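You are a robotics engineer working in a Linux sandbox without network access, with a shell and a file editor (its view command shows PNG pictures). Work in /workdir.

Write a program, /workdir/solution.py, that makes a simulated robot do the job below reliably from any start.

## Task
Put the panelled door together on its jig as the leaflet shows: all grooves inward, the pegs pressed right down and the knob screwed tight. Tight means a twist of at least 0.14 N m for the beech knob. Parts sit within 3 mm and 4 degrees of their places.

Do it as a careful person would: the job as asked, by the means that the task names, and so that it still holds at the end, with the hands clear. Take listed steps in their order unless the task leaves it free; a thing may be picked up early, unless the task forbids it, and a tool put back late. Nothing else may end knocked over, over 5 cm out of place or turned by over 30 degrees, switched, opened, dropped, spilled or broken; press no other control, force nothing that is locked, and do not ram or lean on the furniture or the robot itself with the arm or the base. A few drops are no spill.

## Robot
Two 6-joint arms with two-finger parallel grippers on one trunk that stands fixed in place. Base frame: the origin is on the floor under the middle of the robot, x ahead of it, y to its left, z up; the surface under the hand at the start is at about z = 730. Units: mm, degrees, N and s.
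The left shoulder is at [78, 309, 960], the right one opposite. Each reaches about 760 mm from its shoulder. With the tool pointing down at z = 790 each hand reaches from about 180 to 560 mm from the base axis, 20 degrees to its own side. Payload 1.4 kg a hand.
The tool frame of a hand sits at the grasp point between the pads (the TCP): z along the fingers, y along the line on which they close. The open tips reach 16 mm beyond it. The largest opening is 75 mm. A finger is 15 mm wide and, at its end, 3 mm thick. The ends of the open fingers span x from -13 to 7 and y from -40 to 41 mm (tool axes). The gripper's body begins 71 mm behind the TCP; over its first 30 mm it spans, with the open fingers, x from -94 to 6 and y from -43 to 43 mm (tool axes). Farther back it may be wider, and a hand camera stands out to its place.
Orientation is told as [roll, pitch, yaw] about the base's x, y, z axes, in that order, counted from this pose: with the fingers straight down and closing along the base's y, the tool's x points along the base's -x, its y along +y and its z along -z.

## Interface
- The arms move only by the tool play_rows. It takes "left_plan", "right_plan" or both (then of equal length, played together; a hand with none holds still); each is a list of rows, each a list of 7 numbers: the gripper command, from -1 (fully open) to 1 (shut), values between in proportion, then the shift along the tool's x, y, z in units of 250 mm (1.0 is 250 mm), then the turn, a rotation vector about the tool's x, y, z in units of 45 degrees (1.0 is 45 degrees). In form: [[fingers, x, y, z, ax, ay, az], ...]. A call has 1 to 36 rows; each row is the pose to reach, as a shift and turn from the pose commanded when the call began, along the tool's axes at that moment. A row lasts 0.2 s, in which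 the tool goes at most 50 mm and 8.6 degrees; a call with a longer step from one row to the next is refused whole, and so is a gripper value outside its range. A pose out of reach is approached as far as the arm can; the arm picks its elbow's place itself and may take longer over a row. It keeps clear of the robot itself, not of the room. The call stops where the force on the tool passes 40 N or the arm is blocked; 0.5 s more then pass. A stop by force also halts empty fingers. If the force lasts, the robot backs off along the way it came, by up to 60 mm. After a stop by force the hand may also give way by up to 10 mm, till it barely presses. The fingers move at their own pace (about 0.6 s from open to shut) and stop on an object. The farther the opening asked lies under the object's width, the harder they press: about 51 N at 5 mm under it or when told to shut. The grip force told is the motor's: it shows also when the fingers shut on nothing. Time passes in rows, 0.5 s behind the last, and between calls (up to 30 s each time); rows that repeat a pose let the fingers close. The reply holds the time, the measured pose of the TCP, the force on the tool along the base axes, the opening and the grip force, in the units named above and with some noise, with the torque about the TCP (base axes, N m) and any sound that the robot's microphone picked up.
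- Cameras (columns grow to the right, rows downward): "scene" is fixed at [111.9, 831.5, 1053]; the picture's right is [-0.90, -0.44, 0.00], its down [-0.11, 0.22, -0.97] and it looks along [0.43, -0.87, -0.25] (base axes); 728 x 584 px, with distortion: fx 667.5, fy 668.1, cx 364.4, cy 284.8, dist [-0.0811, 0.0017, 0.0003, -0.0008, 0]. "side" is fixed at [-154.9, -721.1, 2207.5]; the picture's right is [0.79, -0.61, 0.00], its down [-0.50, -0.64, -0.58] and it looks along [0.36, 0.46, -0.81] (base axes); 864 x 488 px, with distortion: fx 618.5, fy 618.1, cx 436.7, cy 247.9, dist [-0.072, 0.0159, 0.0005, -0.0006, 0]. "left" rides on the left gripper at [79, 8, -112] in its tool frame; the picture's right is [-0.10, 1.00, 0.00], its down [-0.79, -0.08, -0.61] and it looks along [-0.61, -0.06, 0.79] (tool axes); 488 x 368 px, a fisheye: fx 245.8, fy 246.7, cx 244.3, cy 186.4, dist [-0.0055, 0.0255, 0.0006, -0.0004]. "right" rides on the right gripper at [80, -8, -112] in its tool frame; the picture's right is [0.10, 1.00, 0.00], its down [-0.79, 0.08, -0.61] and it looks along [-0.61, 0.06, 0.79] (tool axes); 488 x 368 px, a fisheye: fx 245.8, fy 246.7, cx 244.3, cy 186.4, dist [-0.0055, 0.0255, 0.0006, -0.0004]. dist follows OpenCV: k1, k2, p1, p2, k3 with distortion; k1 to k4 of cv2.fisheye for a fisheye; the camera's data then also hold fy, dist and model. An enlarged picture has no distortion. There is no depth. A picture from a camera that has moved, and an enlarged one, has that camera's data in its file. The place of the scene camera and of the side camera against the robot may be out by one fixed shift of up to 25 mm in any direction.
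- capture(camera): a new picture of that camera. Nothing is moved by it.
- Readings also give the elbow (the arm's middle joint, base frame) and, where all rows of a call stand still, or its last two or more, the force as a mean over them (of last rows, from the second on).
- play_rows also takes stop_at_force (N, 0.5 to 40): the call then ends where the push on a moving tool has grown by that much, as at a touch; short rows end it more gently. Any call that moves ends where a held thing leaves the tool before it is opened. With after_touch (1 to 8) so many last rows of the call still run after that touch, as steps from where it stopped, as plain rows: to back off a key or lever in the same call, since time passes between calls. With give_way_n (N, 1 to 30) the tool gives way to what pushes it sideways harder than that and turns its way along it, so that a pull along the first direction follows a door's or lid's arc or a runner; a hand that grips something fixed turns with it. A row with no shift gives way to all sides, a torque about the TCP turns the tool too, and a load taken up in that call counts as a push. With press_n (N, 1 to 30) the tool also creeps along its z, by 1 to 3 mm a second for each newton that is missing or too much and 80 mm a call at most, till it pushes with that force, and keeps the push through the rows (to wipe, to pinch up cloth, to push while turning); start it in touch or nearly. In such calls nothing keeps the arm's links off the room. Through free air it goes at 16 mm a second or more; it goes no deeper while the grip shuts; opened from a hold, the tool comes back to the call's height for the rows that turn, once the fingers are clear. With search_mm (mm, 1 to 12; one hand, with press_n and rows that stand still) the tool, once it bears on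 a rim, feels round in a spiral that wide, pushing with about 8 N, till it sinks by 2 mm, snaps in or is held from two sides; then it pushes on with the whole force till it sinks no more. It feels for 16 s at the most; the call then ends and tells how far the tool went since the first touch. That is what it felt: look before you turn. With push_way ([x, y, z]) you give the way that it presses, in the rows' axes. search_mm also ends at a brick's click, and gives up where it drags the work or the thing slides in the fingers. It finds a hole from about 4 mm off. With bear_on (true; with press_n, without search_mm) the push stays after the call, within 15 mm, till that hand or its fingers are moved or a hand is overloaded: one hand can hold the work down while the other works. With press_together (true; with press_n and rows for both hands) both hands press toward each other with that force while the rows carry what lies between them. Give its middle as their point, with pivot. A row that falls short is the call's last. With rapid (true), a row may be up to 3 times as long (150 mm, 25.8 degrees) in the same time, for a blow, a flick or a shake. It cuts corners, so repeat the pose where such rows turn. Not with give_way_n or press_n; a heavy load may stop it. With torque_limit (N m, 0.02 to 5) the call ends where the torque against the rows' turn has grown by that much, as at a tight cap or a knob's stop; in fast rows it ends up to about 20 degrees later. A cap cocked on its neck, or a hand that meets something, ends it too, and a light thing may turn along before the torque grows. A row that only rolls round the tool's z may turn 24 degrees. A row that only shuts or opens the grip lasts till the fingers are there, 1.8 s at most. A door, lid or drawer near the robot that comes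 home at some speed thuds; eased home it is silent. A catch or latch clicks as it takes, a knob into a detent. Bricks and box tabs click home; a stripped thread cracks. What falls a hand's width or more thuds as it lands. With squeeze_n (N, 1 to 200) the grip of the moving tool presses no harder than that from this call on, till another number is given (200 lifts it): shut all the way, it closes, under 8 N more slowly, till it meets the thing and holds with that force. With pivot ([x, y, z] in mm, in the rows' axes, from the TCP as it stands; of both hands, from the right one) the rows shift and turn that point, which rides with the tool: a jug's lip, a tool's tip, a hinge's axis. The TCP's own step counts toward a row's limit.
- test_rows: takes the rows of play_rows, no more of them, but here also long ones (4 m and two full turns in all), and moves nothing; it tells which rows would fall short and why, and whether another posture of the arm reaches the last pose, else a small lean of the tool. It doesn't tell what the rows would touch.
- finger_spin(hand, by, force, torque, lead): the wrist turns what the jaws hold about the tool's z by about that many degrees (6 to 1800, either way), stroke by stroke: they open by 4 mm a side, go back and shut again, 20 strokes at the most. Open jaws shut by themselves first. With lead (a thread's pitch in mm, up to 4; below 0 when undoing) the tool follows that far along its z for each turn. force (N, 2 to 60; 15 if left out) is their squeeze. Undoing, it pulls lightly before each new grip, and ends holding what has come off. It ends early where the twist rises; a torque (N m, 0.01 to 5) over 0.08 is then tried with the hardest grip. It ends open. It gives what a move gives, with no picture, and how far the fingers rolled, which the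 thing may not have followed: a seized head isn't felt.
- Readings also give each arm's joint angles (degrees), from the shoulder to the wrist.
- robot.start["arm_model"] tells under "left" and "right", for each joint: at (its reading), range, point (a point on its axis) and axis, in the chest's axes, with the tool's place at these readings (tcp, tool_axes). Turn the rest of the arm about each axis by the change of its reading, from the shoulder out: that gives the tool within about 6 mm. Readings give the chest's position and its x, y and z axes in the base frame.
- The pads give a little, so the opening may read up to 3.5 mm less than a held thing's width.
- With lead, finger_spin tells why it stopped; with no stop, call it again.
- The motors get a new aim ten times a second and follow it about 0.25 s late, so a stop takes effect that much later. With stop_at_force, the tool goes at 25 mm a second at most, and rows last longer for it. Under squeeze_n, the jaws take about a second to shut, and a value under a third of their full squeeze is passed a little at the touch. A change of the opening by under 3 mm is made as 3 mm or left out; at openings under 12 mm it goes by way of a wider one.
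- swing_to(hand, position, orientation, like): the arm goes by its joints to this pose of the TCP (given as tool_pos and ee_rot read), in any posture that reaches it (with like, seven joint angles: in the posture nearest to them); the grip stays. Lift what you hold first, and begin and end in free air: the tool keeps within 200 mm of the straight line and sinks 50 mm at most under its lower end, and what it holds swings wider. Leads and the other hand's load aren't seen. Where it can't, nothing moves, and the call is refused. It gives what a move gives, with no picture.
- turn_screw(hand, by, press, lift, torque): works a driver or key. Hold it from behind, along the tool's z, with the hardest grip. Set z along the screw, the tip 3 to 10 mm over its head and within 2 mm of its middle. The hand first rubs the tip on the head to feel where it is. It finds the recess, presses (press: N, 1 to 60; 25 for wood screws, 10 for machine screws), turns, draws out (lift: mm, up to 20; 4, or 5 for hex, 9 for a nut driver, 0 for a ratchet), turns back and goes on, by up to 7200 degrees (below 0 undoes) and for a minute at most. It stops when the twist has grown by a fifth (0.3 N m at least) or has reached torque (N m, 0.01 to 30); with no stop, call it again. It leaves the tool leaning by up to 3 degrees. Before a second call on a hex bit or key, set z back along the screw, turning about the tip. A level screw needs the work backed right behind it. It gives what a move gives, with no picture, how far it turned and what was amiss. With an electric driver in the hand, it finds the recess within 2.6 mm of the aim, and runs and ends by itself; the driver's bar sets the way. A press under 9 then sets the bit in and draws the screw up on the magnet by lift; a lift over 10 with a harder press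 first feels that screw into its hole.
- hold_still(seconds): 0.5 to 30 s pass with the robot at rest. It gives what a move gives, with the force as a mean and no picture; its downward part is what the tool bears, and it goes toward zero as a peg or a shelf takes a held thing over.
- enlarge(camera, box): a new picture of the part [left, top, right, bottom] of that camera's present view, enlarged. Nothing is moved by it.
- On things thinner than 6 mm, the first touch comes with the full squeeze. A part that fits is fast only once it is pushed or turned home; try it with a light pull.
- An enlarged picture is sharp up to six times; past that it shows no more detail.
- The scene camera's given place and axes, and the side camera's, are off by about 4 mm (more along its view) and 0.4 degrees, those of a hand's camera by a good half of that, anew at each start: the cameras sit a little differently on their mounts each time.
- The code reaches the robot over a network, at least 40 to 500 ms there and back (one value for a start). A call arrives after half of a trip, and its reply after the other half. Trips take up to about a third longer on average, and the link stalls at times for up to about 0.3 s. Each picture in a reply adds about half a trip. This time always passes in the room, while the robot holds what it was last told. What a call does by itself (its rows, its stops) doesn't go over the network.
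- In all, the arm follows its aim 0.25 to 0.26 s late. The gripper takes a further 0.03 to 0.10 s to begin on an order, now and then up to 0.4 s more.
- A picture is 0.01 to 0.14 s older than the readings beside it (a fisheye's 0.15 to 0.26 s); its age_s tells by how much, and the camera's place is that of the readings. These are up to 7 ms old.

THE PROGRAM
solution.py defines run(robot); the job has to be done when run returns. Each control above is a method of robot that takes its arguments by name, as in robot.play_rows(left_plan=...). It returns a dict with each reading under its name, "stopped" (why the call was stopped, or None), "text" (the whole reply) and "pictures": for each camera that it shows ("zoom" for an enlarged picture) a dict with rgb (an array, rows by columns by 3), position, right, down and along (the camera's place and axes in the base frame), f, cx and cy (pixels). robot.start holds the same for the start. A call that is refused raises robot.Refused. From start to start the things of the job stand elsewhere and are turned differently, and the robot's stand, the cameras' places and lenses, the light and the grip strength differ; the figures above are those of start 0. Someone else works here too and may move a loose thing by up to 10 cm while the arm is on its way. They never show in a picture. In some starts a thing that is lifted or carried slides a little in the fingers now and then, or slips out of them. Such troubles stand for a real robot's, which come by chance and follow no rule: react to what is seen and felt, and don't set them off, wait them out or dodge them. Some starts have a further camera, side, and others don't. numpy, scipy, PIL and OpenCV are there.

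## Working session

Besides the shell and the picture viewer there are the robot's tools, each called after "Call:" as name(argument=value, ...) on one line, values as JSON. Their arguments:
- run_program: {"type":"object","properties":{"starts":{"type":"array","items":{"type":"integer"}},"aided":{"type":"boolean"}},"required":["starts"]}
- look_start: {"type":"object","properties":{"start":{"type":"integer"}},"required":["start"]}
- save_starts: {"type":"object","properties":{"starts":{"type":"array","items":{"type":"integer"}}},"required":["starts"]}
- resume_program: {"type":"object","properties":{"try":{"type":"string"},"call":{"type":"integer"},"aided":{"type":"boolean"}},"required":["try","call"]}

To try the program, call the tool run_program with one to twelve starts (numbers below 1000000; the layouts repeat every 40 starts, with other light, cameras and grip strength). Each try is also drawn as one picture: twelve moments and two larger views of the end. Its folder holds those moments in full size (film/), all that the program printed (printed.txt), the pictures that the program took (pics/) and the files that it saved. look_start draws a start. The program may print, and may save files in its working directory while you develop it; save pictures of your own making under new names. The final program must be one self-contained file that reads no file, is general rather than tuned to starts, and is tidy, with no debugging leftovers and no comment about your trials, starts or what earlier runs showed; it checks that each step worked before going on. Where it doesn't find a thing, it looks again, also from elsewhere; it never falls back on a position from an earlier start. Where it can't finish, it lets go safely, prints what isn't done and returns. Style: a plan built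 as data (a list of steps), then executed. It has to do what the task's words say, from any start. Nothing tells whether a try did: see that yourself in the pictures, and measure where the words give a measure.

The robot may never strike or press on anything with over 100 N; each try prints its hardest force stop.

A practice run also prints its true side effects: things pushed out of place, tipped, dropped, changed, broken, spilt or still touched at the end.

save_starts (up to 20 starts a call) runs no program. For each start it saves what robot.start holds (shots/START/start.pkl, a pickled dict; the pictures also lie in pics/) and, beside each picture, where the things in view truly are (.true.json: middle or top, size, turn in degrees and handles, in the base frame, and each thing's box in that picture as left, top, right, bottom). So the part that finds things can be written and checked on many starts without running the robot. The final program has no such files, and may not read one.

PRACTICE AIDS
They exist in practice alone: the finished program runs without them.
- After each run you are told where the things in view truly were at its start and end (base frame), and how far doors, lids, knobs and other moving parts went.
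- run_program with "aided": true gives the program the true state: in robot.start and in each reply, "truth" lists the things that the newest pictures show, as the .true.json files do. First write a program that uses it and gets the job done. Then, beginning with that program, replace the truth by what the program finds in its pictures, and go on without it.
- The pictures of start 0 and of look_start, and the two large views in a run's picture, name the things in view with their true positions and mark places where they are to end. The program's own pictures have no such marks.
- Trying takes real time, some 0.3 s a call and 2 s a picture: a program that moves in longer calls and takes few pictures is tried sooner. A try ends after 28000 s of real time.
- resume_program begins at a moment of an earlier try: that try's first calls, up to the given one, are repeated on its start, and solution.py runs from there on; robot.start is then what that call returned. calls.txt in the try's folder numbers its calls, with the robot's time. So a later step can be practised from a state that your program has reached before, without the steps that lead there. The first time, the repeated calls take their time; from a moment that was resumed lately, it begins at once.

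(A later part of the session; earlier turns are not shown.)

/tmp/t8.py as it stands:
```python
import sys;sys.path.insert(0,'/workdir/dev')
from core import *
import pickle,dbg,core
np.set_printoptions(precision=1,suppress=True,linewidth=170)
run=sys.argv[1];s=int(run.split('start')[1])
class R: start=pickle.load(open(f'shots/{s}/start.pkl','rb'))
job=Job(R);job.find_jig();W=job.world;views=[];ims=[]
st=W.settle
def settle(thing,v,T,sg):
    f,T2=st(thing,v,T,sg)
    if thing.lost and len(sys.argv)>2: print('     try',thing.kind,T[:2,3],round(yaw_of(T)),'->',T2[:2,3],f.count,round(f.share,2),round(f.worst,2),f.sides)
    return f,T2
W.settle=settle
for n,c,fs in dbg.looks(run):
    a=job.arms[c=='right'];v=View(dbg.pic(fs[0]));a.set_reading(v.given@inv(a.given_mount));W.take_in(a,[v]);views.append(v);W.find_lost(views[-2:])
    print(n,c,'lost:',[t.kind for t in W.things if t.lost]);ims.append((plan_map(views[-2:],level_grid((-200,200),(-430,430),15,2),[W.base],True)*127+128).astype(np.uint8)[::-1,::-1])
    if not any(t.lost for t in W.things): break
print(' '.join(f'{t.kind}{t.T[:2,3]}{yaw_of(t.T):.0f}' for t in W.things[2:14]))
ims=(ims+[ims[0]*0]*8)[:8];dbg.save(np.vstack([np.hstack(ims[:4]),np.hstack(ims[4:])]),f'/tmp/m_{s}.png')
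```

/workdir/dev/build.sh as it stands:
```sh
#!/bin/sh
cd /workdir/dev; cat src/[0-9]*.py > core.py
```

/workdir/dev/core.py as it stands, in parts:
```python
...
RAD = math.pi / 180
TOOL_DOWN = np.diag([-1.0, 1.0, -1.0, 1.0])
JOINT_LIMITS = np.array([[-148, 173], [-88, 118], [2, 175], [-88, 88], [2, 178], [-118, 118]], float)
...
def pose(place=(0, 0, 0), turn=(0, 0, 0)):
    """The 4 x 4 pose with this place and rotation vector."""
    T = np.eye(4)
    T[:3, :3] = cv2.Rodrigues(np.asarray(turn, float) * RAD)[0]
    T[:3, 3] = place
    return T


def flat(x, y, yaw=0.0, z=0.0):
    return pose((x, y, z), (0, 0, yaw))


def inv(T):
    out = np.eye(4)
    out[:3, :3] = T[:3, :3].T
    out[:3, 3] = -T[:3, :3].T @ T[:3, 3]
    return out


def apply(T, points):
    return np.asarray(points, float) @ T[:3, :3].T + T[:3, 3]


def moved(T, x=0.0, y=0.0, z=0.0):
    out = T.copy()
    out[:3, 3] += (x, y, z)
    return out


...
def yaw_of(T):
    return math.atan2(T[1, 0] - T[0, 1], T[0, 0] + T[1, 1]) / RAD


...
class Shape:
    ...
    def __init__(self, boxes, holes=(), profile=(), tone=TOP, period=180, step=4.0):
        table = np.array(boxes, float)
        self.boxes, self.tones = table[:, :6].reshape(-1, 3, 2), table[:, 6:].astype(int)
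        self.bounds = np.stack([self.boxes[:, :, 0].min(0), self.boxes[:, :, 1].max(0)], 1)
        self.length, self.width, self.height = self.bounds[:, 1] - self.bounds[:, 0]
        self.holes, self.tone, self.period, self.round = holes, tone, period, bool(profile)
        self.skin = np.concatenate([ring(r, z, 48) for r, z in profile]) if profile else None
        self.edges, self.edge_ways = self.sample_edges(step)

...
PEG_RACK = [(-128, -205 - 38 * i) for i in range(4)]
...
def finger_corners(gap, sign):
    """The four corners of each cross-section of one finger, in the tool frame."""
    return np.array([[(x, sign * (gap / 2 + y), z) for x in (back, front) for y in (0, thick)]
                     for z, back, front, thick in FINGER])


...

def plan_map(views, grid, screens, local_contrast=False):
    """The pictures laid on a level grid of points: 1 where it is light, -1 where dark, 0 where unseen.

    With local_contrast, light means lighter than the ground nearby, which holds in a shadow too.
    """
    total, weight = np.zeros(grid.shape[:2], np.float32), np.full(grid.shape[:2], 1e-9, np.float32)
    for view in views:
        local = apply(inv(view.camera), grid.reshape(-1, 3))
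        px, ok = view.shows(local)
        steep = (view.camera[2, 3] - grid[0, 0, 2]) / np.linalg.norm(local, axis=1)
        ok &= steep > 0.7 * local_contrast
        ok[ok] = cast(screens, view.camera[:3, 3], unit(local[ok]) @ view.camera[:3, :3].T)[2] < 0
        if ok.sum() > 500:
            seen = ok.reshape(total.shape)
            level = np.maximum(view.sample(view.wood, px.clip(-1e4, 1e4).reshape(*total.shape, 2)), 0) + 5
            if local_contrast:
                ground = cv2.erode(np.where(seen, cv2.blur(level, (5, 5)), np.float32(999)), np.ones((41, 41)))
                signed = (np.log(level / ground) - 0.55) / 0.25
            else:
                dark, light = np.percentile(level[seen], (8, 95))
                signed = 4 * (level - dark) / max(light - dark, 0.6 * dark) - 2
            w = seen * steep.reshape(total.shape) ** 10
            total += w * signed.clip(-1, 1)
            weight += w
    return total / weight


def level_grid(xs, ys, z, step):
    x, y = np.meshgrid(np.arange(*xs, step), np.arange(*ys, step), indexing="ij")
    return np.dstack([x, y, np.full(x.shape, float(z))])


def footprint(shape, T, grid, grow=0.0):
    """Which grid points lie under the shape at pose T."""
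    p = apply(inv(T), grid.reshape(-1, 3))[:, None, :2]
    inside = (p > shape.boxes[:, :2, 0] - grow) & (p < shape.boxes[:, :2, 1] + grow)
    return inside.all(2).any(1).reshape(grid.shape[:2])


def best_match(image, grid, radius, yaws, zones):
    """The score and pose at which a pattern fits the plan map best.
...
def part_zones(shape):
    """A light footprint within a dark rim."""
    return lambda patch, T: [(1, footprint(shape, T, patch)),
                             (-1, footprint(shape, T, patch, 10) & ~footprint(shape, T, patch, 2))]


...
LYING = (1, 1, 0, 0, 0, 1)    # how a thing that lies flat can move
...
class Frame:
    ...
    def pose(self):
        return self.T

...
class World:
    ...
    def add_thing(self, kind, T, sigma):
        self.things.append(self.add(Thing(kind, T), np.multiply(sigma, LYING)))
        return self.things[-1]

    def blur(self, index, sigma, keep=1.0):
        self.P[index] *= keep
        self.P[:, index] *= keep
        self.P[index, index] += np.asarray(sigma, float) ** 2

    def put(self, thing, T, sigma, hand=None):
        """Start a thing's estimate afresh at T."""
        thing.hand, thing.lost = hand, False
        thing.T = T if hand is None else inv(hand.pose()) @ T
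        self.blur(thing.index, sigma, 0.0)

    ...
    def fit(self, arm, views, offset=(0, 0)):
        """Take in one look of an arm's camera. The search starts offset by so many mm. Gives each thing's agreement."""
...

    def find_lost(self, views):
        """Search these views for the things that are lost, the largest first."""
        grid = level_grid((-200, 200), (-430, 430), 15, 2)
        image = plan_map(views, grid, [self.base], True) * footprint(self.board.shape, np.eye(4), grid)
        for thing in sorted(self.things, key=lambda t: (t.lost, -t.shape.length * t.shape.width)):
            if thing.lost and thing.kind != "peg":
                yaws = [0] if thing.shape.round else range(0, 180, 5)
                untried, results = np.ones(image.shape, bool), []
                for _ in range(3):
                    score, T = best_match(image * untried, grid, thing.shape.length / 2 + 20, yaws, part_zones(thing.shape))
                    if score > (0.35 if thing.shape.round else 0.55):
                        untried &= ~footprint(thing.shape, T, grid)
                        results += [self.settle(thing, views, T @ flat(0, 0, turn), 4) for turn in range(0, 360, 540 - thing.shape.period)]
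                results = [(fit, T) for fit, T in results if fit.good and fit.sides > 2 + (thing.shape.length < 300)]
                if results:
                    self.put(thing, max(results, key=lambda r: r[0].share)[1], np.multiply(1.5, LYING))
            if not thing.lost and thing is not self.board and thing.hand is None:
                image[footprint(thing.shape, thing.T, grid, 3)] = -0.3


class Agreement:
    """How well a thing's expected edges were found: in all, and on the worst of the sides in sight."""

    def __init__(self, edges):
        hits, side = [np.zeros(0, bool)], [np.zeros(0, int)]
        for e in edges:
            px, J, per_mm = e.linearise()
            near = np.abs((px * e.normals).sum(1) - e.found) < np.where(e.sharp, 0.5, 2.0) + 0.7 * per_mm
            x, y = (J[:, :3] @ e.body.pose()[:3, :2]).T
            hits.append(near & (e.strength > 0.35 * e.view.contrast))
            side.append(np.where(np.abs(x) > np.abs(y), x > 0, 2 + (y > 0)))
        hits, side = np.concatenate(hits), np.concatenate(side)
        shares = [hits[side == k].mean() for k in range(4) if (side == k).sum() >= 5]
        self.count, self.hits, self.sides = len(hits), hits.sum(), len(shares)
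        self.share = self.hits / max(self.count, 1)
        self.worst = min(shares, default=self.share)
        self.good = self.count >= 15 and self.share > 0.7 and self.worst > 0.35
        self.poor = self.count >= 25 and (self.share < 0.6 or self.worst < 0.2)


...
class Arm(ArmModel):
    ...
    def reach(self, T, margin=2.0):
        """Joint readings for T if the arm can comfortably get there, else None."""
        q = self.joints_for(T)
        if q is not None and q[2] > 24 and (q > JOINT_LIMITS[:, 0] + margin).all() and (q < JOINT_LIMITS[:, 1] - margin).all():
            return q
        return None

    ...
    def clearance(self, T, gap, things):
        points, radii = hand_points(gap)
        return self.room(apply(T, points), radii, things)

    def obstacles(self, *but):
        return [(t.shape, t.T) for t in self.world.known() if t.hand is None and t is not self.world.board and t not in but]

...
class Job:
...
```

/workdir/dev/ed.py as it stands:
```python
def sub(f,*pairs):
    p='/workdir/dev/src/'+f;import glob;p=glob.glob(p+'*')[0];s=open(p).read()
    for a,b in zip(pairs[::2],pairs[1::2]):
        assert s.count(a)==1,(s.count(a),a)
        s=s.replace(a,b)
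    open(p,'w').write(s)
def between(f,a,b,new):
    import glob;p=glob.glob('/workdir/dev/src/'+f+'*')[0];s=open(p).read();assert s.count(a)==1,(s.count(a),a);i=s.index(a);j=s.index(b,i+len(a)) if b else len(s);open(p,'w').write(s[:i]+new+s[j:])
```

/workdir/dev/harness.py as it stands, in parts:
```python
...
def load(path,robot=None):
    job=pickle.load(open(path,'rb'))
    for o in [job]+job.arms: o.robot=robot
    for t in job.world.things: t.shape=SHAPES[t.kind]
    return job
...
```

View /workdir/start0/pics/000_side.png

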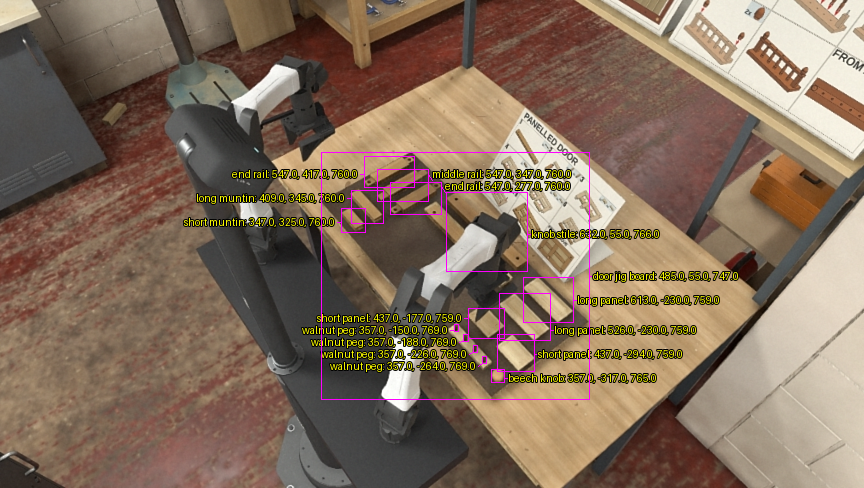

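```bash
cd /workdir/dev; cat > /tmp/e.py <<'EOF'
import sys;sys.path.insert(0,'/workdir/dev')
from ed import *
sub('3','''def plan_map(views, grid, screens, local_contrast=False):''','''def plan_map(views, grid, screens, board=None):''',
'''    With local_contrast, light means lighter than the ground nearby, which holds in a shadow too.''','''    Where the board's points are given, light means lighter than the board nearby, which holds in a shadow too.''',
'''ok &= steep > 0.7 * local_contrast''','''ok &= steep > (0 if board is None else 0.7)''',
'''            if local_contrast:
                ground = cv2.erode(np.where(seen, cv2.blur(level, (5, 5)), np.float32(999)), np.ones((41, 41)))
                signed = (np.log(level / ground) - 0.55) / 0.25
            else:
                dark, light = np.percentile(level[seen], (8, 95))
                signed = 4 * (level - dark) / max(light - dark, 0.6 * dark) - 2
''','''            if board is None:
                dark, light = np.percentile(level[seen], (8, 95))
                signed = 4 * (level - dark) / max(light - dark, 0.6 * dark) - 2
            else:
                ground = np.where(seen, cv2.blur(level, (3, 3)), np.float32(999)) * board
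                signed = (np.log(level / (cv2.morphologyEx(ground, cv2.MORPH_OPEN, np.ones((35, 35))) + 1)) - 0.5) / 0.25 * board
''')
sub('4','plan_map(views, grid, [self.base], True) * footprint(self.board.shape, np.eye(4), grid)','plan_map(views, grid, [self.base], footprint(self.board.shape, np.eye(4), grid))')
EOF
python3 /tmp/e.py; ./build.sh; cd ..; sed -i 's/level_grid((-200,200),(-430,430),15,2),\[W.base\],True)/G,[W.base],footprint(W.board.shape,np.eye(4),G))/; s/^st=W.settle/G=level_grid((-200,200),(-430,430),15,2);st=W.settle/' /tmp/t8.py; for r in 011_start8 011_start5 012_start2 012_start5 012_start34; do OMP_NUM_THREADS=1 python3 /tmp/t8.py $r; done
```

```text
7 left lost: ['knob stile', 'long panel', 'long panel', 'short panel', 'short panel', 'knob']
10 left lost: ['knob stile', 'long panel', 'long panel', 'short panel', 'short panel', 'knob']
15 right lost: ['knob stile', 'long panel', 'long panel', 'short panel', 'short panel', 'knob']
18 right lost: ['knob stile']
22 left lost: ['knob stile']
hinge stile[68.4 -0.1]90 knob stile[0. 0.]0 middle rail[ 62.  292.2]-0 end rail[ 61.8 222.1]-0 end rail[ 62.  362.4]-0 long muntin[-76.1 290.4]90 short muntin[-138.4  270.6]90 long panel[ 127.7 -285.2]90 long panel[  41.5 -285. ]90 short panel[ -48.1 -349.2]90 short panel[ -47.9 -232.3]90 knob[-128.8 -372.3]-1
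7 left lost: ['knob stile', 'long panel', 'long panel', 'short panel', 'short panel', 'knob']
11 left lost: ['knob stile', 'long panel', 'long panel', 'short panel', 'short panel', 'knob']
16 right lost: ['knob stile', 'long panel', 'long panel', 'short panel', 'short panel', 'knob']
19 right lost: ['knob stile']
23 left lost: ['knob stile']
26 left lost: ['knob stile']
31 right lost: ['knob stile']
34 right lost: ['knob stile']
hinge stile[68.6 -0.2]90 knob stile[0. 0.]0 middle rail[ 62.2 292.2]-0 end rail[ 62.1 222.1]-0 end rail[ 62.1 362.4]-0 long muntin[-75.8 290.3]90 short muntin[-137.1  270.3]90 long panel[ 127.7 -285.6]90 long panel[  40.9 -285.7]90 short panel[ -48.1 -232.6]90 short panel[ -48.  -349.2]90 knob[-128.7 -372.2]0
7 left lost: ['knob stile', 'end rail', 'long panel', 'long panel', 'short panel', 'short panel', 'knob']
11 left lost: ['knob stile', 'end rail', 'long panel', 'long panel', 'short panel', 'short panel', 'knob']
14 left lost: ['knob stile', 'end rail', 'long panel', 'long panel', 'short panel', 'short panel', 'knob']
19 right lost: ['knob stile', 'end rail']
23 left lost: ['knob stile']
26 left lost: ['knob stile']
29 left lost: ['knob stile']
34 right lost: ['knob stile']
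hinge stile[68.2 -0.1]90 knob stile[0. 0.]0 middle rail[ 61.8 292.3]-0 end rail[ 61.7 222.1]-0 end rail[ 61.4 361.8]-0 long muntin[-76.4 290.6]90 short muntin[-138.6  270.5]90 long panel[  41.2 -284.9]90 long panel[ 128. -285.]90 short panel[ -47.7 -348.7]90 short panel[ -47.8 -231.9]90 knob[-128.3 -372. ]-1
7 left lost: ['knob stile', 'long panel', 'long panel', 'short panel', 'short panel', 'knob']
12 right lost: ['knob stile', 'long panel', 'long panel', 'short panel', 'short panel', 'knob']
15 right lost: ['long panel', 'long panel', 'short panel', 'short panel', 'knob']
18 right lost: []
hinge stile[68.3 -0.2]90 knob stile[146.3  -0. ]89 middle rail[ 62.4 292.5]-0 end rail[ 62.3 222.3]-0 end rail[ 62.2 361.7]0 long muntin[-75.7 290.8]90 short muntin[-135.5  271. ]90 long panel[  40.6 -285. ]90 long panel[ 127.5 -285.1]90 short panel[ -48. -232.]90 short panel[ -48.3 -348.9]90 knob[-128.1 -371.9]-0
7 left lost: ['knob stile', 'long panel', 'long panel', 'short panel', 'short panel', 'knob']
10 left lost: ['knob stile', 'long panel', 'long panel', 'short panel', 'short panel', 'knob']
15 right lost: ['long panel', 'long panel', 'short panel', 'short panel', 'knob']
18 right lost: []
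hinge stile[68.5 -0.1]90 knob stile[146.8   0.2]90 middle rail[ 62.5 292.4]-0 end rail[ 62.1 222.5]0 end rail[ 62.5 361.8]-0 long muntin[-74.8 291.1]90 short muntin[-137.9  270.4]90 long panel[ 127.8 -285.6]90 long panel[  41.6 -285.6]90 short panel[ -47.8 -232.3]90 short panel[ -47.9 -349.1]90 knob[-128.6 -372.1]-0
```

```bash
cd /workdir; OMP_NUM_THREADS=1 python3 /tmp/t8.py 012_start2 v | head -40
```

```text
     try long panel [ 60. 218.] 0 -> [ 57.4 227.4] 89 0.44 0.0 4
     try long panel [-82. 290.] 100 -> [-91.5 291.2] 94 0.47 0.03 4
     try long panel [ 42. 284.] 0 -> [ 40.9 282.2] 94 0.36 0.0 4
     try long panel [ 60. 218.] 0 -> [ 57.4 227.4] 89 0.44 0.0 4
     try long panel [-82. 290.] 100 -> [-91.2 290.7] 94 0.45 0.03 4
     try long panel [ 42. 284.] 0 -> [ 41.2 282.2] 94 0.37 0.0 4
     try end rail [ 62. 292.] 0 -> [ 62.1 290.3] 136 0.54 0.25 4
     try end rail [ 62. 292.] 180 -> [ 62.2 294.1] 136 0.61 0.43 4
     try end rail [ 62. 222.] 0 -> [ 62.  222.3] 131 0.98 0.94 4
     try end rail [ 62. 222.] 180 -> [ 62.2 224.5] 131 0.63 0.28 4
     try end rail [-80. 288.] 90 -> [-82.3 289.5] 133 0.26 0.0 4
     try end rail [-80. 288.] -90 -> [-82.2 290.1] 136 0.26 0.0 4
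     try end rail [ 62. 292.] 0 -> [ 62.  290.2] 136 0.54 0.25 4
     try end rail [ 62. 292.] 180 -> [ 62.1 294.1] 136 0.62 0.45 4
     try end rail [-80. 288.] 90 -> [-82.2 289.7] 133 0.25 0.0 4
     try end rail [-80. 288.] -90 -> [-82.3 290. ] 136 0.29 0.0 4
     try middle rail [ 62. 292.] 0 -> [ 62.  292.2] 102 1.0 1.0 4
     try middle rail [-78. 288.] 90 -> [-79.8 290. ] 102 0.32 0.0 4
     try short panel [-146.  270.] 90 -> [-154.4  273.2] 39 0.79 0.44 3
     try short panel [-80. 268.] 90 -> [-91. 267.] 68 0.46 0.0 4
     try short panel [-146.  270.] 90 -> [-154.4  272.5] 39 0.79 0.44 3
     try short panel [-80. 268.] 90 -> [-91.1 267.5] 68 0.41 0.0 4
     try long muntin [-78. 288.] 90 -> [-76.7 290.3] 106 0.96 0.56 4
     try short muntin [-138.  270.] 90 -> [-138.4  270. ] 74 0.92 0.44 4
     try knob [-42. 382.] 0 -> [-51.9 381.7] 39 0.0 0.0 3
     try knob [112. 356.] 0 -> [109. 356.] 52 0.38 0.0 4
     try knob [ 80. 356.] 0 -> [ 80.  355.9] 52 0.21 0.0 4
7 left lost: ['knob stile', 'end rail', 'long panel', 'long panel', 'short panel', 'short panel', 'knob']
     try long panel [150.  50.] 90 -> [159.   50.1] 50 0.68 0.0 3
     try long panel [150.  50.] 90 -> [159.   50.2] 50 0.68 0.0 3
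     try knob [144.  -4.] 0 -> [141.6  -3.3] 52 0.12 0.0 4
     try knob [-42. 382.] 0 -> [-41.7 394.1] 38 0.18 0.0 3
     try knob [112. 356.] 0 -> [110.4 356.8] 95 0.31 0.0 4
11 left lost: ['knob stile', 'end rail', 'long panel', 'long panel', 'short panel', 'short panel', 'knob']
     try long panel [150. -98.] 90 -> [158.9 -91.8] 58 0.72 0.0 3
     try long panel [150. -98.] 90 -> [158.9 -91.9] 58 0.72 0.0 3
     try knob [ 138. -146.] 0 -> [ 143.  -145.6] 47 0.38 0.0 4
     try knob [-158.  234.] 0 -> [-158.6  235.6] 15 0.07 0.0 2
     try knob [144.  -4.] 0 -> [142.1  -4. ] 90 0.17 0.0 4
14 left lost: ['knob stile', 'end rail', 'long panel', 'long panel', 'short panel', 'short panel', 'knob']
```

View /tmp/m_2.png

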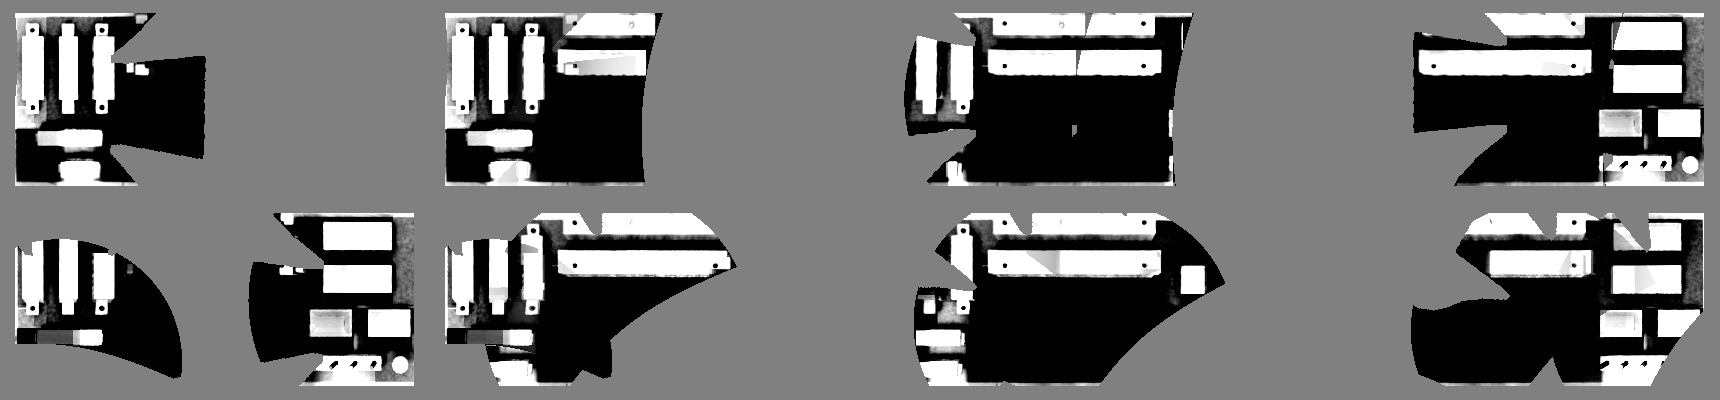

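```bash
cd /workdir/dev; cat > /tmp/e.py <<'EOF'
import sys;sys.path.insert(0,'/workdir/dev')
from ed import *
between('4','    def find_lost(self, views):','class Agreement','''    def find_lost(self, views):
        """Search these views for the things that are lost, the largest first."""
        grid = level_grid((-200, 200), (-430, 430), 15, 2)
        image = plan_map(views, grid, [self.base], footprint(self.board.shape, flat(0, 0), grid, -6))
        for thing in 2 * sorted(self.things, key=lambda t: (t.lost, -t.shape.length * t.shape.width)):
            if thing.lost and thing.kind != "peg":
                yaws = [0] if thing.shape.round else range(0, 180, 5)
                untried, results = np.ones(image.shape, bool), []
                for _ in range(3):
                    score, T = best_match(image * untried, grid, thing.shape.length / 2 + 20, yaws, part_zones(thing.shape))
                    if score > 0.38:
                        untried &= ~footprint(thing.shape, T, grid)
                        results += [self.settle(thing, views, T @ flat(0, 0, turn), 4) for turn in range(0, 360, 540 - thing.shape.period)]
                results = [(fit, T) for fit, T in results if fit.good and fit.sides > 2 + (thing.shape.length < 300)]
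                if results:
                    self.put(thing, max(results, key=lambda r: r[0].share)[1], np.multiply(1.5, LYING))
            if not thing.lost and thing is not self.board and thing.hand is None:
                image[footprint(thing.shape, thing.T, grid, 3)] = -0.3


''')
EOF
python3 /tmp/e.py; ./build.sh; cd ..; for r in 011_start8 011_start5 012_start2 012_start5 012_start34; do OMP_NUM_THREADS=1 python3 /tmp/t8.py $r v | grep -v "try \(long\|short\|end\|middle\|knob \[\)" ; done
```

```text
     try knob stile [ -8. 294.] 0 -> [-11.8 292.2] 197 0.35 0.0 4
     try knob stile [ -8. 294.] 180 -> [-11.8 292.6] 197 0.31 0.0 4
     try knob stile [-10. 230.] 175 -> [-12.8 223.7] 195 0.25 0.12 4
     try knob stile [-10. 230.] -5 -> [-12.3 223.8] 196 0.24 0.0 4
7 left lost: ['knob stile', 'long panel', 'long panel', 'short panel', 'short panel', 'knob']
10 left lost: ['knob stile', 'long panel', 'long panel', 'short panel', 'short panel', 'knob']
     try knob stile [146.   2.] 90 -> [147.3   0.4] 145 1.0 1.0 4
     try knob stile [146.   2.] -90 -> [147.7   0.4] 145 0.81 0.0 4
15 right lost: ['long panel', 'long panel', 'short panel', 'short panel', 'knob']
18 right lost: []
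hinge stile[68.3 -0.2]90 knob stile[147.4  -0.3]90 middle rail[ 61.9 292.6]0 end rail[ 61.7 222.2]0 end rail[ 61.8 362.4]0 long muntin[-76.1 290.6]90 short muntin[-138.5  270.4]90 long panel[ 127.7 -285.3]90 long panel[  41.5 -285. ]90 short panel[ -48.1 -349.1]90 short panel[ -47.9 -232.3]90 knob[-128.8 -372.3]-0
     try knob stile [132. 222.] 0 -> [134.2 222.5] 135 0.51 0.0 4
     try knob stile [132. 222.] 180 -> [134.  222.7] 135 0.56 0.0 4
     try knob stile [  6. 294.] 0 -> [  8.  291.6] 197 0.35 0.0 4
     try knob stile [  6. 294.] 180 -> [  7.9 291.6] 197 0.35 0.0 4
7 left lost: ['knob stile', 'long panel', 'long panel', 'short panel', 'short panel', 'knob']
11 left lost: ['knob stile', 'long panel', 'long panel', 'short panel', 'short panel', 'knob']
     try knob stile [146.   0.] 90 -> [147.1  -0.3] 146 1.0 1.0 4
     try knob stile [146.   0.] -90 -> [147.7  -0.3] 147 0.82 0.0 4
16 right lost: ['long panel', 'long panel', 'short panel', 'short panel', 'knob']
19 right lost: []
hinge stile[68.3 -0.1]90 knob stile[147.   -0.6]90 middle rail[ 62.4 293. ]0 end rail[ 62.8 222.9]0 end rail[ 62.2 362.8]0 long muntin[-75.8 290.7]90 short muntin[-136.9  270.2]90 long panel[  40.9 -285.7]90 long panel[ 127.6 -286.1]90 short panel[ -47.7 -232.3]90 short panel[ -48.6 -349.5]90 knob[-128.7 -372.3]0
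     try knob stile [ -8. 292.] 0 -> [-11.5 292. ] 197 0.39 0.0 4
     try knob stile [ -8. 292.] 180 -> [-11.2 292.1] 197 0.4 0.0 4
     try knob stile [130. 222.] 0 -> [132.9 222. ] 192 0.42 0.0 4
     try knob stile [130. 222.] 180 -> [132.9 221.7] 192 0.42 0.0 4
7 left lost: ['knob stile', 'long panel', 'long panel', 'short panel', 'short panel', 'knob']
11 left lost: ['knob stile', 'long panel', 'long panel', 'short panel', 'short panel', 'knob']
     try knob stile [146.   0.] 90 -> [147.2   0.1] 139 1.0 1.0 4
     try knob stile [146.   0.] -90 -> [147.7  -0. ] 139 0.8 0.0 4
14 left lost: ['long panel', 'long panel', 'short panel', 'short panel', 'knob']
19 right lost: []
hinge stile[67.9  0.1]91 knob stile[147.1   0.1]90 middle rail[ 61.9 292.5]-0 end rail[ 61.9 222.1]-0 end rail[ 62.3 361.9]-1 long muntin[-75.7 290.8]90 short muntin[-138.7  270.5]91 long panel[  41.8 -284.9]90 long panel[ 127.6 -284.5]90 short panel[ -47.8 -349. ]90 short panel[ -47.8 -232.1]90 knob[-128.1 -372.3]-1
     try knob stile [132. 224.] 0 -> [134.4 222.7] 135 0.53 0.0 4
     try knob stile [132. 224.] 180 -> [134.3 223.2] 135 0.55 0.0 4
     try knob stile [  6. 294.] 0 -> [  8.1 291.7] 199 0.35 0.0 4
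     try knob stile [  6. 294.] 180 -> [  8.4 291.9] 198 0.33 0.0 4
7 left lost: ['knob stile', 'long panel', 'long panel', 'short panel', 'short panel', 'knob']
     try knob stile [146.   6.] 90 -> [146.5   0.3] 69 0.94 0.96 2
     try knob stile [146.   6.] -90 -> [146.8   0.2] 69 0.81 0.83 2
     try knob stile [146.   6.] 90 -> [146.4   0.3] 69 0.94 0.94 2
     try knob stile [146.   6.] -90 -> [146.6   0.2] 69 0.81 0.83 2
12 right lost: ['knob stile', 'long panel', 'long panel', 'short panel', 'short panel', 'knob']
     try knob stile [146.   2.] 90 -> [146.9  -0.2] 146 0.95 0.81 4
     try knob stile [146.   2.] -90 -> [147.2  -0.3] 146 0.78 0.0 4
15 right lost: ['long panel', 'long panel', 'short panel', 'short panel', 'knob']
18 right lost: []
hinge stile[68.2 -0.1]90 knob stile[146.6   0. ]89 middle rail[ 62.5 292.6]-0 end rail[ 62.3 222.4]-0 end rail[ 62.2 361.7]0 long muntin[-75.6 291. ]90 short muntin[-135.4  270.8]90 long panel[ 127.5 -285.1]90 long panel[  40.7 -285. ]90 short panel[ -48.1 -231.9]90 short panel[ -48.3 -349.2]90 knob[-128.1 -372. ]-0
     try knob stile [  6. 294.] 0 -> [  8.3 292.2] 199 0.39 0.0 4
     try knob stile [  6. 294.] 180 -> [  7.9 292.3] 199 0.38 0.0 4
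     try knob stile [132. 224.] 0 -> [134.8 223.4] 135 0.51 0.0 4
     try knob stile [132. 224.] 180 -> [134.2 223.5] 135 0.53 0.0 4
7 left lost: ['knob stile', 'long panel', 'long panel', 'short panel', 'short panel', 'knob']
     try knob stile [146.   4.] 90 -> [146.9  -0.1] 69 1.0 1.0 3
     try knob stile [146.   4.] -90 -> [146.8   0. ] 69 0.8 0.75 2
10 left lost: ['long panel', 'long panel', 'short panel', 'short panel', 'knob']
15 right lost: ['long panel', 'long panel', 'short panel', 'short panel', 'knob']
18 right lost: []
hinge stile[68.5 -0.1]90 knob stile[146.8   0. ]90 middle rail[ 62.6 292.4]-0 end rail[ 62.1 222.4]0 end rail[ 62.6 361.8]-0 long muntin[-74.8 291.1]90 short muntin[-137.8  270.4]90 long panel[  41.4 -285.6]90 long panel[ 127.9 -285.6]90 short panel[ -47.9 -232.3]90 short panel[ -48.1 -349.3]90 knob[-128.6 -372.1]-0
```

```bash
cd /workdir/dev; mkdir -p bak/b; cp src/* bak/b/; git --version 2>/dev/null; mv src/6_job.py src/7_job.py
cat > src/6_grasp.py <<'EOF'


# ------------------------------------------------------------------ choosing a grasp

PAD = np.array([1.0, 0.0, 9.0])    # the middle of the pads' contact with a part, in the tool frame
GRIP_LEVEL = {"peg": 22.0, "knob": 13.0}    # the fingertips' height over a part's bottom; 3.5 for the others
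BEST_OFFSET = {"end rail": 15, "middle rail": 15}


def lowest_tip(T, gap):
    return min(apply(T, finger_corners(gap, sign).reshape(-1, 3))[:, 2].min() for sign in (-1, 1))


def alike(thing, T):
    """The poses in which the thing looks as it does at T."""
    return [T @ flat(0, 0, turn) for turn in range(0, 360, 20 if thing.shape.round else thing.shape.period)]


class Grasp:
    """One way for an arm to hold a thing: fingers across its width, so far along it, the hand tilted along it."""

    def __init__(self, arm, thing, flip, offset, tilt):
        self.arm, self.thing, self.offset, self.tilt = arm, thing, offset, tilt
        self.gap = min(75.0, thing.shape.width + 20)
        self.level = GRIP_LEVEL.get(thing.kind, 3.5)
        G = flat(offset, 0, flip) @ pose(turn=(0, tilt, 0)) @ TOOL_DOWN @ pose(-PAD)
        self.hold = moved(G, z=self.level - lowest_tip(G, 0))
        self.awkward = (tilt / 14) ** 2 + (offset / (0.2 * thing.shape.length)) ** 2
        self.lean = 0.0

    @staticmethod
    def options(arms, thing):
        shape = thing.shape
        flips = range(0, 360, 20) if shape.round else (0, 180)
        offsets = [0] if shape.round else [0.0] + [s * k * shape.length / 10 for k in range(1, 3 + (shape.length > 300)) for s in (-1, 1)]
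        tilts = (0, -8, 8, -16, 16, -24, 24, -32, -40)
        return [Grasp(arm, thing, *choice) for arm in arms for choice in itertools.product(flips, offsets, tilts)]

    def tool(self, T, lean=0.0):
        """The tool's pose for the thing at T. A leaning hand reaches farther, and tips the thing as it grips."""
        if not lean:
            return T @ self.hold
        G = pose((0, 0, 10), (lean, 0, 0)) @ moved(self.hold, z=-10)
        return T @ G @ pose((0, 0, (2 - lowest_tip(G, self.gap - 6)) / G[2, 2]))

    def strain(self, T, things, gap, lean=0.0):
        """How near the arm comes to its limits and to other things with the thing at T; inf where it can't."""
        tool = self.tool(T, lean)
        q = self.arm.reach(tool)
        if q is None:
            return math.inf
        room = self.arm.clearance(tool, gap, things)
        if room < 1:
            return math.inf
        margin = np.minimum(q - JOINT_LIMITS[:, 0], JOINT_LIMITS[:, 1] - q).min()
        return max(0, 55 - q[2]) / 15 + max(0, 7 - room) / 3 + max(0, 10 - margin) / 4

    def pick_cost(self, things):
        """The cost of taking the thing where it lies, with the least lean that does it."""
        most = 0 if self.thing.shape.round else math.atan(min(14 / self.thing.shape.width, 0.16 if "panel" in self.thing.kind else 1)) / RAD
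        for self.lean in sorted(np.linspace(-most, most, 11 if most else 1), key=abs):
            if self.arm.reach(self.tool(self.thing.T, self.lean)) is not None:
                return self.strain(self.thing.T, things, self.gap, self.lean) + (20 + 10 * abs(self.lean) / most if self.lean else 0)
        return math.inf

    def work_cost(self, stations, things):
        """The cost of bringing the thing through these poses, and the poses as it would be turned."""
        gap = self.thing.shape.width + 5
        options = []
        for turn in alike(self.thing, np.eye(4)):
            turned = [T @ turn for T in stations]
            if all(self.arm.reach(self.tool(T)) is not None for T in turned):
                options.append((max(self.strain(T, things, gap) for T in turned), turned))
        return min(options, key=lambda option: option[0], default=(math.inf, None))


def free_places(arm, thing, things):
    """Poses on the board where the thing could lie with room around it."""
    outline = thing.shape.edges[::3]
    for x, y in itertools.product(range(-150, 150, 30), range(-330, 331, 55)):
        for yaw in [0] if thing.shape.round else range(0, thing.shape.period, 45):
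            points = apply(flat(x, y, yaw), outline)
            if (np.abs(points[:, :2]) < (171, 395)).all() and arm.room(points, np.zeros(len(points)), things) > 14:
                yield flat(x, y, yaw)


def plan_grasp(arms, thing, stations, places=None):
    """The best grasp of the thing on its way to the stations: cost, grasp, and the place for a regrasp or None."""
    things = arms[0].obstacles(thing)
    grasps = Grasp.options(arms, thing)
    picks = [(g.awkward + g.pick_cost(things), g) for g in grasps]
    works = [(g.awkward + g.work_cost(stations, things)[0], g) for g in grasps]
    best = min(((pick + work, g, None) for (pick, g), (work, _) in zip(picks, works) if not g.lean),
               key=lambda plan: plan[0], default=(math.inf, None, None))
    if best[0] > 9:
        picks, works = ([o for arm in arms for o in sorted((o for o in options if o[1].arm is arm and o[0] < math.inf), key=lambda o: o[0])[:8]]
                        for options in (picks, works))
        for T in free_places(arms[0], thing, things) if places is None else places:
            cost = 7 + (np.linalg.norm(T[:2, 3] - thing.T[:2, 3]) + np.linalg.norm(T[:2, 3] - stations[0][:2, 3])) / 300
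            for pick, g in picks:
                if cost + pick + min([w for w, _ in works], default=math.inf) < best[0]:
                    down = g.strain(T, things, g.gap)
                    for work, h in works if down < math.inf else []:
                        if cost + pick + down + work < best[0]:
                            total = cost + pick + down + work + min(h.strain(U, things, h.gap) for U in alike(thing, T))
                            if total < best[0]:
                                best = total, g, T
    return best
EOF
./build.sh; cat > /tmp/t9.py <<'EOF'
import sys,time;sys.path.insert(0,'/workdir/dev')
from core import *
import pickle,dbg
np.set_printoptions(precision=1,suppress=True,linewidth=170)
class R: start=pickle.load(open(f'/workdir/shots/0/start.pkl','rb'))
def make(bx,by):
    job=Job(R);W=job.world;W.base.T=inv(flat(bx,by,0,750))
    for k,x,y,yaw in dbg.LAYOUT: W.add_thing(k,flat(x,y,yaw),1)
    for x,y in PEG_RACK: W.add_thing('peg',flat(x,y,0,2),1)
    return job
S=[('middle rail',[flat(-43,26),flat(-11,26)],flat(-12,26)),('end rail',[flat(-43,-140),flat(-11,-140)],flat(-12,-140)),('end rail',[flat(-43,140,180),flat(-11,140,180)],flat(-12,140,180))]
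for k,x0,x1,x2 in (('panel',-105,10,26.5),('muntin',-92,-27,-12),('panel',-105,-67,-50.5)):
    S+=[(f'{n} {k}',[flat(x0,y,90),flat(x1,y,90)],flat(x2,y,90)) for n,y in (('short',82),('long',-56))]
S+=[('knob stile',[flat(-124,0,90),flat(-109,0,90)],flat(-93,0,90))]
S+=[('peg',[flat(x,y,0,22),flat(x,y,0,5)],flat(x,y,0,0)) for x,y in ((66,138),(-90,138),(66,-138),(-90,-138))]
S+=[('knob',[flat(-93,26,0,34),flat(-93,26,0,20)],flat(-93,26,0,20))]
if __name__=='__main__':
  for a in sys.argv[1:]:
    bx,by=map(int,a.split(','));job=make(bx,by);print('==',bx,by)
    for kind,st,goal in S:
        t0=time.time();out=''
        c=[t for t in job.world.things if t.kind==kind and t.goal is None]
        plans=[plan_grasp(job.arms,t,st) for t in c];i=int(np.argmin([p[0] for p in plans]));p=plans[i];t=c[i]
        for n in range(3):
            if p[1] is None: out+=' NONE';break
            g=p[1];out+=f' [{p[0]:.1f} {g.arm.name[0]} yaw{yaw_of(g.tool(t.T)@TOOL_DOWN):.0f} off{g.offset:.0f} tilt{g.tilt} lean{g.lean:.0f}]'
            if p[2] is None: break
            t.T=p[2];out+=f' via {t.T[:2,3]}{yaw_of(t.T):.0f}';p=plan_grasp(job.arms,t,st)
        t.T=t.goal=goal;print(f'{kind:12s} {time.time()-t0:.1f}s',out)
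EOF
OMP_NUM_THREADS=1 python3 /tmp/t9.py 485,105 335,-45
```

```text
== 485 105
middle rail  4.0s  [28.6 l yaw0 off0 tilt-8 lean-0] via [-30.  55.]90 [27.1 l yaw90 off0 tilt0 lean-0] via [-30.  55.]90 [27.1 l yaw90 off0 tilt0 lean-0] via [-30.  55.]90
end rail     1.0s  [2.6 l yaw0 off-18 tilt-8 lean0]
end rail     1.5s  [8.7 l yaw0 off-18 tilt-8 lean0] via [  0. 220.]90 [0.0 l yaw-90 off0 tilt0 lean0]
short panel  2.3s  [8.3 l yaw-90 off0 tilt-24 lean0]
long panel   1.7s  [7.1 r yaw90 off-27 tilt-16 lean0]
short muntin 1.0s  [1.0 l yaw90 off0 tilt0 lean0]
long muntin  0.9s  [1.0 l yaw90 off0 tilt0 lean0]
short panel  2.7s  [9.5 r yaw90 off0 tilt0 lean0] via [-90. -55.]135 [1.0 l yaw-45 off0 tilt0 lean0]
long panel   2.3s  [38.0 r yaw-90 off0 tilt8 lean-5] via [  60. -275.]90 [2.0 r yaw-90 off0 tilt-8 lean0]
knob stile   2.5s  [36.9 l yaw90 off32 tilt8 lean-12] via [-150.   55.]90 [0.7 l yaw-90 off0 tilt0 lean0]
peg          21.9s  [0.0 l yaw40 off0 tilt0 lean0]
peg          22.6s  [0.9 l yaw60 off0 tilt8 lean0]
peg          5.1s  [4.5 r yaw0 off0 tilt16 lean0]
peg          11.8s  [0.0 r yaw0 off0 tilt0 lean0]
knob         9.9s  [1.9 r yaw0 off0 tilt8 lean0]
== 335 -45
middle rail  6.5s  [28.0 l yaw0 off0 tilt0 lean-0] via [-60.  55.]0 [27.1 l yaw0 off0 tilt0 lean-0] via [-60.  55.]0 [27.1 l yaw0 off0 tilt0 lean-0] via [-60.  55.]0
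end rail     3.3s  [8.3 l yaw0 off0 tilt0 lean0] via [-60. -55.]0 [0.0 r yaw0 off0 tilt0 lean0]
end rail     2.3s  [7.8 l yaw0 off0 tilt0 lean0] via [-30. 165.]45 [0.0 l yaw-135 off0 tilt0 lean0]
short panel  2.0s  [1.1 r yaw90 off0 tilt0 lean0]
long panel   1.8s  [1.1 r yaw90 off0 tilt0 lean0]
short muntin 2.6s  [42.3 l yaw90 off-17 tilt-16 lean20] via [  0. 220.]0 [1.0 l yaw0 off0 tilt0 lean0]
long muntin  1.0s  [1.5 l yaw90 off0 tilt0 lean0]
short panel  1.1s  [1.0 r yaw90 off0 tilt0 lean0]
long panel   1.0s  [1.0 r yaw90 off0 tilt0 lean0]
knob stile   1.4s  [inf l yaw90 off64 tilt16 lean0]
peg          39.7s  [0.5 r yaw0 off0 tilt0 lean0]
peg          39.4s  [0.0 r yaw0 off0 tilt0 lean0]
peg          15.1s  [0.0 r yaw0 off0 tilt0 lean0]
peg          10.5s  [0.0 r yaw0 off0 tilt0 lean0]
knob         14.2s  [0.0 r yaw0 off0 tilt0 lean0]
```

```bash
cd /workdir/dev; cat > src/6_grasp.py <<'EOF'


# ------------------------------------------------------------------ choosing a grasp

PAD = np.array([1.0, 0.0, 9.0])    # the middle of the pads' contact with a part, in the tool frame
GRIP_LEVEL = {"peg": 22.0, "knob": 13.0}    # the fingertips' height over a part's bottom; 3.5 for the others
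TILTS = (0, -8, 8, -16, 16, -24, 24, -32, -40)


def lowest_tip(T, gap):
    return min(apply(T, finger_corners(gap, sign).reshape(-1, 3))[:, 2].min() for sign in (-1, 1))


def cheapest(options, size=2):
    """The tuple with the lowest cost at its head."""
    return min(options, key=lambda option: option[0], default=(math.inf,) + (None,) * (size - 1))


class Grasp:
    """One way for an arm to hold a thing: fingers across its width, so far along it, the hand tilted along it."""

    def __init__(self, arm, thing, flip, offset, tilt):
        self.arm, self.thing, self.offset, self.tilt, self.width = arm, thing, offset, tilt, thing.shape.width
        self.gap = min(75.0, self.width + 20)
        G = flat(offset, 0, flip) @ pose(turn=(0, tilt, 0)) @ TOOL_DOWN @ pose(-PAD)
        self.hold = moved(G, z=GRIP_LEVEL.get(thing.kind, 3.5) - lowest_tip(G, 0))
        self.awkward = (tilt / 14) ** 2 + (offset / (0.2 * thing.shape.length)) ** 2

    @staticmethod
    def options(arms, thing):
        shape = thing.shape
        offsets = [0] if shape.round else [k * shape.length / 10 for k in (0, -1, 1, -2, 2)]
        return [Grasp(arm, thing, *choice) for arm in arms for choice in itertools.product(range(0, shape.period, 180), offsets, TILTS)]

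    def tool(self, T, lean=0.0):
        """The tool's pose for the thing at T. A leaning hand reaches farther, and tips the thing as it grips."""
        if not lean:
            return T @ self.hold
        G = pose((0, 0, 10), (lean, 0, 0)) @ moved(self.hold, z=-10)
        return T @ G @ pose((0, 0, (2 - lowest_tip(G, self.gap - 6)) / G[2, 2]))

    def stretch(self, T, lean):
        """How near the arm comes to its limits with the thing at T; inf beyond them."""
        q = self.arm.reach(self.tool(T, lean))
        if q is None:
            return math.inf
        margin = np.minimum(q - JOINT_LIMITS[:, 0], JOINT_LIMITS[:, 1] - q).min()
        return max(0, 55 - q[2]) / 15 + max(0, 10 - margin) / 4 + (q[4] / 90 - 1) ** 2 + (q[5] / 150) ** 2

    def strain(self, stations, things, gap, lean=0.0):
        """The cost of having the thing at these poses, and those poses, turned as suits best if the thing allows."""
        shape, best = self.thing.shape, (math.inf, None)
        turned = [[T @ flat(0, 0, turn) for T in stations] for turn in range(0, 360, shape.period)]
        for cost, poses in sorted(((max(self.stretch(T, lean) for T in poses), poses) for poses in turned), key=lambda o: o[0]):
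            if cost < best[0]:
                room = min(self.arm.clearance(self.tool(T, lean), gap, things) for T in poses)
                best = cheapest([best, (cost + max(0, 7 - room) / 3 if room > 1 else math.inf, poses)])
        return best

    def pick_cost(self, things):
        """The cost of taking the thing where it lies, its pose for that, and the least lean that does it."""
        most = 0 if self.thing.shape.round else 9 if "panel" in self.thing.kind else 19
        for step in (0, 1, -1, 2, -2, 3, -3, 4, -4, 5, -5)[:11 if most else 1]:
            cost, poses = self.strain([self.thing.T], things, self.gap, most * step / 5)
            if cost < math.inf:
                return self.awkward + cost + (20 + 2 * abs(step) if step else 0), poses[0], most * step / 5
        return math.inf, None, 0

    def work_cost(self, stations, things):
        cost, poses = self.strain(stations, things, self.width + 5)
        return self.awkward + cost, poses


def free_places(arm, thing, things):
    """Poses on the board where the thing could lie with room around it."""
    outline = thing.shape.edges[::3]
    for x, y in itertools.product(range(-150, 150, 30), range(-330, 331, 55)):
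        for yaw in range(0, thing.shape.period, 45):
            points = apply(flat(x, y, yaw), outline)
            if (np.abs(points[:, :2]) < (171, 395)).all() and arm.room(points, np.zeros(len(points)), things) > 14:
                yield flat(x, y, yaw)


def plan_grasp(arms, thing, stations, places=None):
    """The best grasp of the thing on its way to the stations: cost, grasp, and the place for a regrasp or None."""
    things = arms[0].obstacles(thing)
    grasps = Grasp.options(arms, thing)
    picks = [(g.pick_cost(things)[0], g) for g in grasps]
    works = [(g.work_cost(stations, things)[0], g) for g in grasps]
    best = cheapest([(pick + work, g, None) for (pick, g), (work, _) in zip(picks, works) if pick < 20], 3)
    if best[0] > 9:
        picks, works = ([o for arm in arms for o in sorted((o for o in options if o[1].arm is arm and o[0] < math.inf), key=lambda o: o[0])[:6]]
                        for options in (picks, works))
        for T in free_places(arms[0], thing, things) if places is None else places:
            cost = 7 + (np.linalg.norm(T[:2, 3] - thing.T[:2, 3]) + np.linalg.norm(T[:2, 3] - stations[0][:2, 3])) / 300
            if cost + cheapest(picks)[0] + cheapest(works)[0] < best[0]:
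                down, grasp = cheapest([(c + g.strain([T], things, g.gap)[0], g) for c, g in picks if cost + c + cheapest(works)[0] < best[0]])
                up = [c + g.strain([T], things, g.gap)[0] for c, g in works if cost + down + c < best[0]]
                best = cheapest([best, (cost + down + min(up, default=math.inf), grasp, T)])
    return best
EOF
cat > /tmp/e.py <<'EOF'
import sys;sys.path.insert(0,'/workdir/dev')
from ed import *
sub('2','self.holes, self.tone, self.period, self.round = holes, tone, period, bool(profile)','self.holes, self.tone, self.period, self.round = holes, tone, 20 if profile else period, bool(profile)')
sub('4','for turn in range(0, 360, 540 - thing.shape.period)]','for turn in range(0, thing.shape.period, 180)]',
'yaws = [0] if thing.shape.round else range(0, 180, 5)','yaws = [0] if thing.shape.round else range(0, 180, 5)')
EOF
python3 /tmp/e.py; ./build.sh; sed -i "s/yaw{yaw_of(g.tool(t.T)@TOOL_DOWN):.0f} off{g.offset:.0f} tilt{g.tilt} lean{g.lean:.0f}/yaw{yaw_of(g.tool(pc[1])@TOOL_DOWN):.0f} off{g.offset:.0f} tilt{g.tilt} lean{pc[2]:.0f}/; s/g=p\[1\];out/g=p[1];pc=g.pick_cost(g.arm.obstacles(t));out/" /tmp/t9.py; OMP_NUM_THREADS=1 python3 /tmp/t9.py 485,-45 335,105
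```

```text
== 485 -45
middle rail  0.4s  [2.0 l yaw0 off-18 tilt-8 lean0]
end rail     2.5s  [9.8 l yaw0 off-18 tilt-8 lean0] via [-90. -55.]-45 [0.2 r yaw-45 off0 tilt0 lean0]
end rail     1.6s  [8.9 l yaw0 off0 tilt-8 lean0] via [ 30. 275.]-90 [0.5 l yaw90 off0 tilt0 lean0]
short panel  0.8s  [6.5 r yaw-90 off-9 tilt-16 lean0]
long panel   1.2s  [1.5 r yaw-90 off0 tilt0 lean0]
short muntin 0.5s  [1.5 l yaw-90 off0 tilt0 lean0]
long muntin  0.5s  [7.8 l yaw-90 off-27 tilt-16 lean0]
short panel  0.5s  [2.1 r yaw90 off0 tilt-8 lean0]
long panel   1.5s  [37.4 r yaw90 off0 tilt0 lean-5] via [   0. -220.]0 [1.2 r yaw0 off0 tilt0 lean0]
knob stile   1.9s  [40.8 r yaw-90 off-64 tilt16 lean-11] via [-150.    0.]90 [0.9 l yaw-90 off0 tilt0 lean0]
peg          1.7s  [10.3 r yaw0 off0 tilt0 lean0] via [-150.    0.]0 [2.1 l yaw-100 off0 tilt8 lean0]
peg          0.6s  [0.8 r yaw0 off0 tilt0 lean0]
peg          0.3s  [0.5 r yaw0 off0 tilt0 lean0]
peg          0.2s  [0.0 r yaw-20 off0 tilt0 lean0]
knob         0.2s  [0.0 r yaw-20 off0 tilt0 lean0]
== 335 105
middle rail  0.5s  [0.1 l yaw0 off0 tilt0 lean0]
end rail     1.3s  [0.1 l yaw0 off0 tilt0 lean0]
end rail     1.9s  [8.4 l yaw0 off0 tilt0 lean0] via [  0. 220.]90 [0.3 l yaw-90 off0 tilt0 lean0]
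short panel  1.0s  [2.0 l yaw-90 off0 tilt-8 lean0]
long panel   1.0s  [1.3 r yaw90 off0 tilt0 lean0]
short muntin 3.2s  [41.0 l yaw90 off0 tilt0 lean19] via [  0. 220.]0 [1.2 l yaw0 off0 tilt0 lean0]
long muntin  0.5s  [1.2 l yaw90 off0 tilt0 lean0]
short panel  0.6s  [4.2 r yaw90 off0 tilt-16 lean0]
long panel   0.6s  [1.3 r yaw90 off0 tilt0 lean0]
knob stile   1.1s  [inf l yaw90 off0 tilt0 lean0]
peg          1.2s  [0.1 l yaw-20 off0 tilt0 lean0]
peg          1.0s  [0.1 l yaw-20 off0 tilt0 lean0]
peg          0.7s  [0.0 r yaw20 off0 tilt0 lean0]
peg          0.4s  [0.0 r yaw20 off0 tilt0 lean0]
knob         0.3s  [0.2 r yaw20 off0 tilt0 lean0]
```

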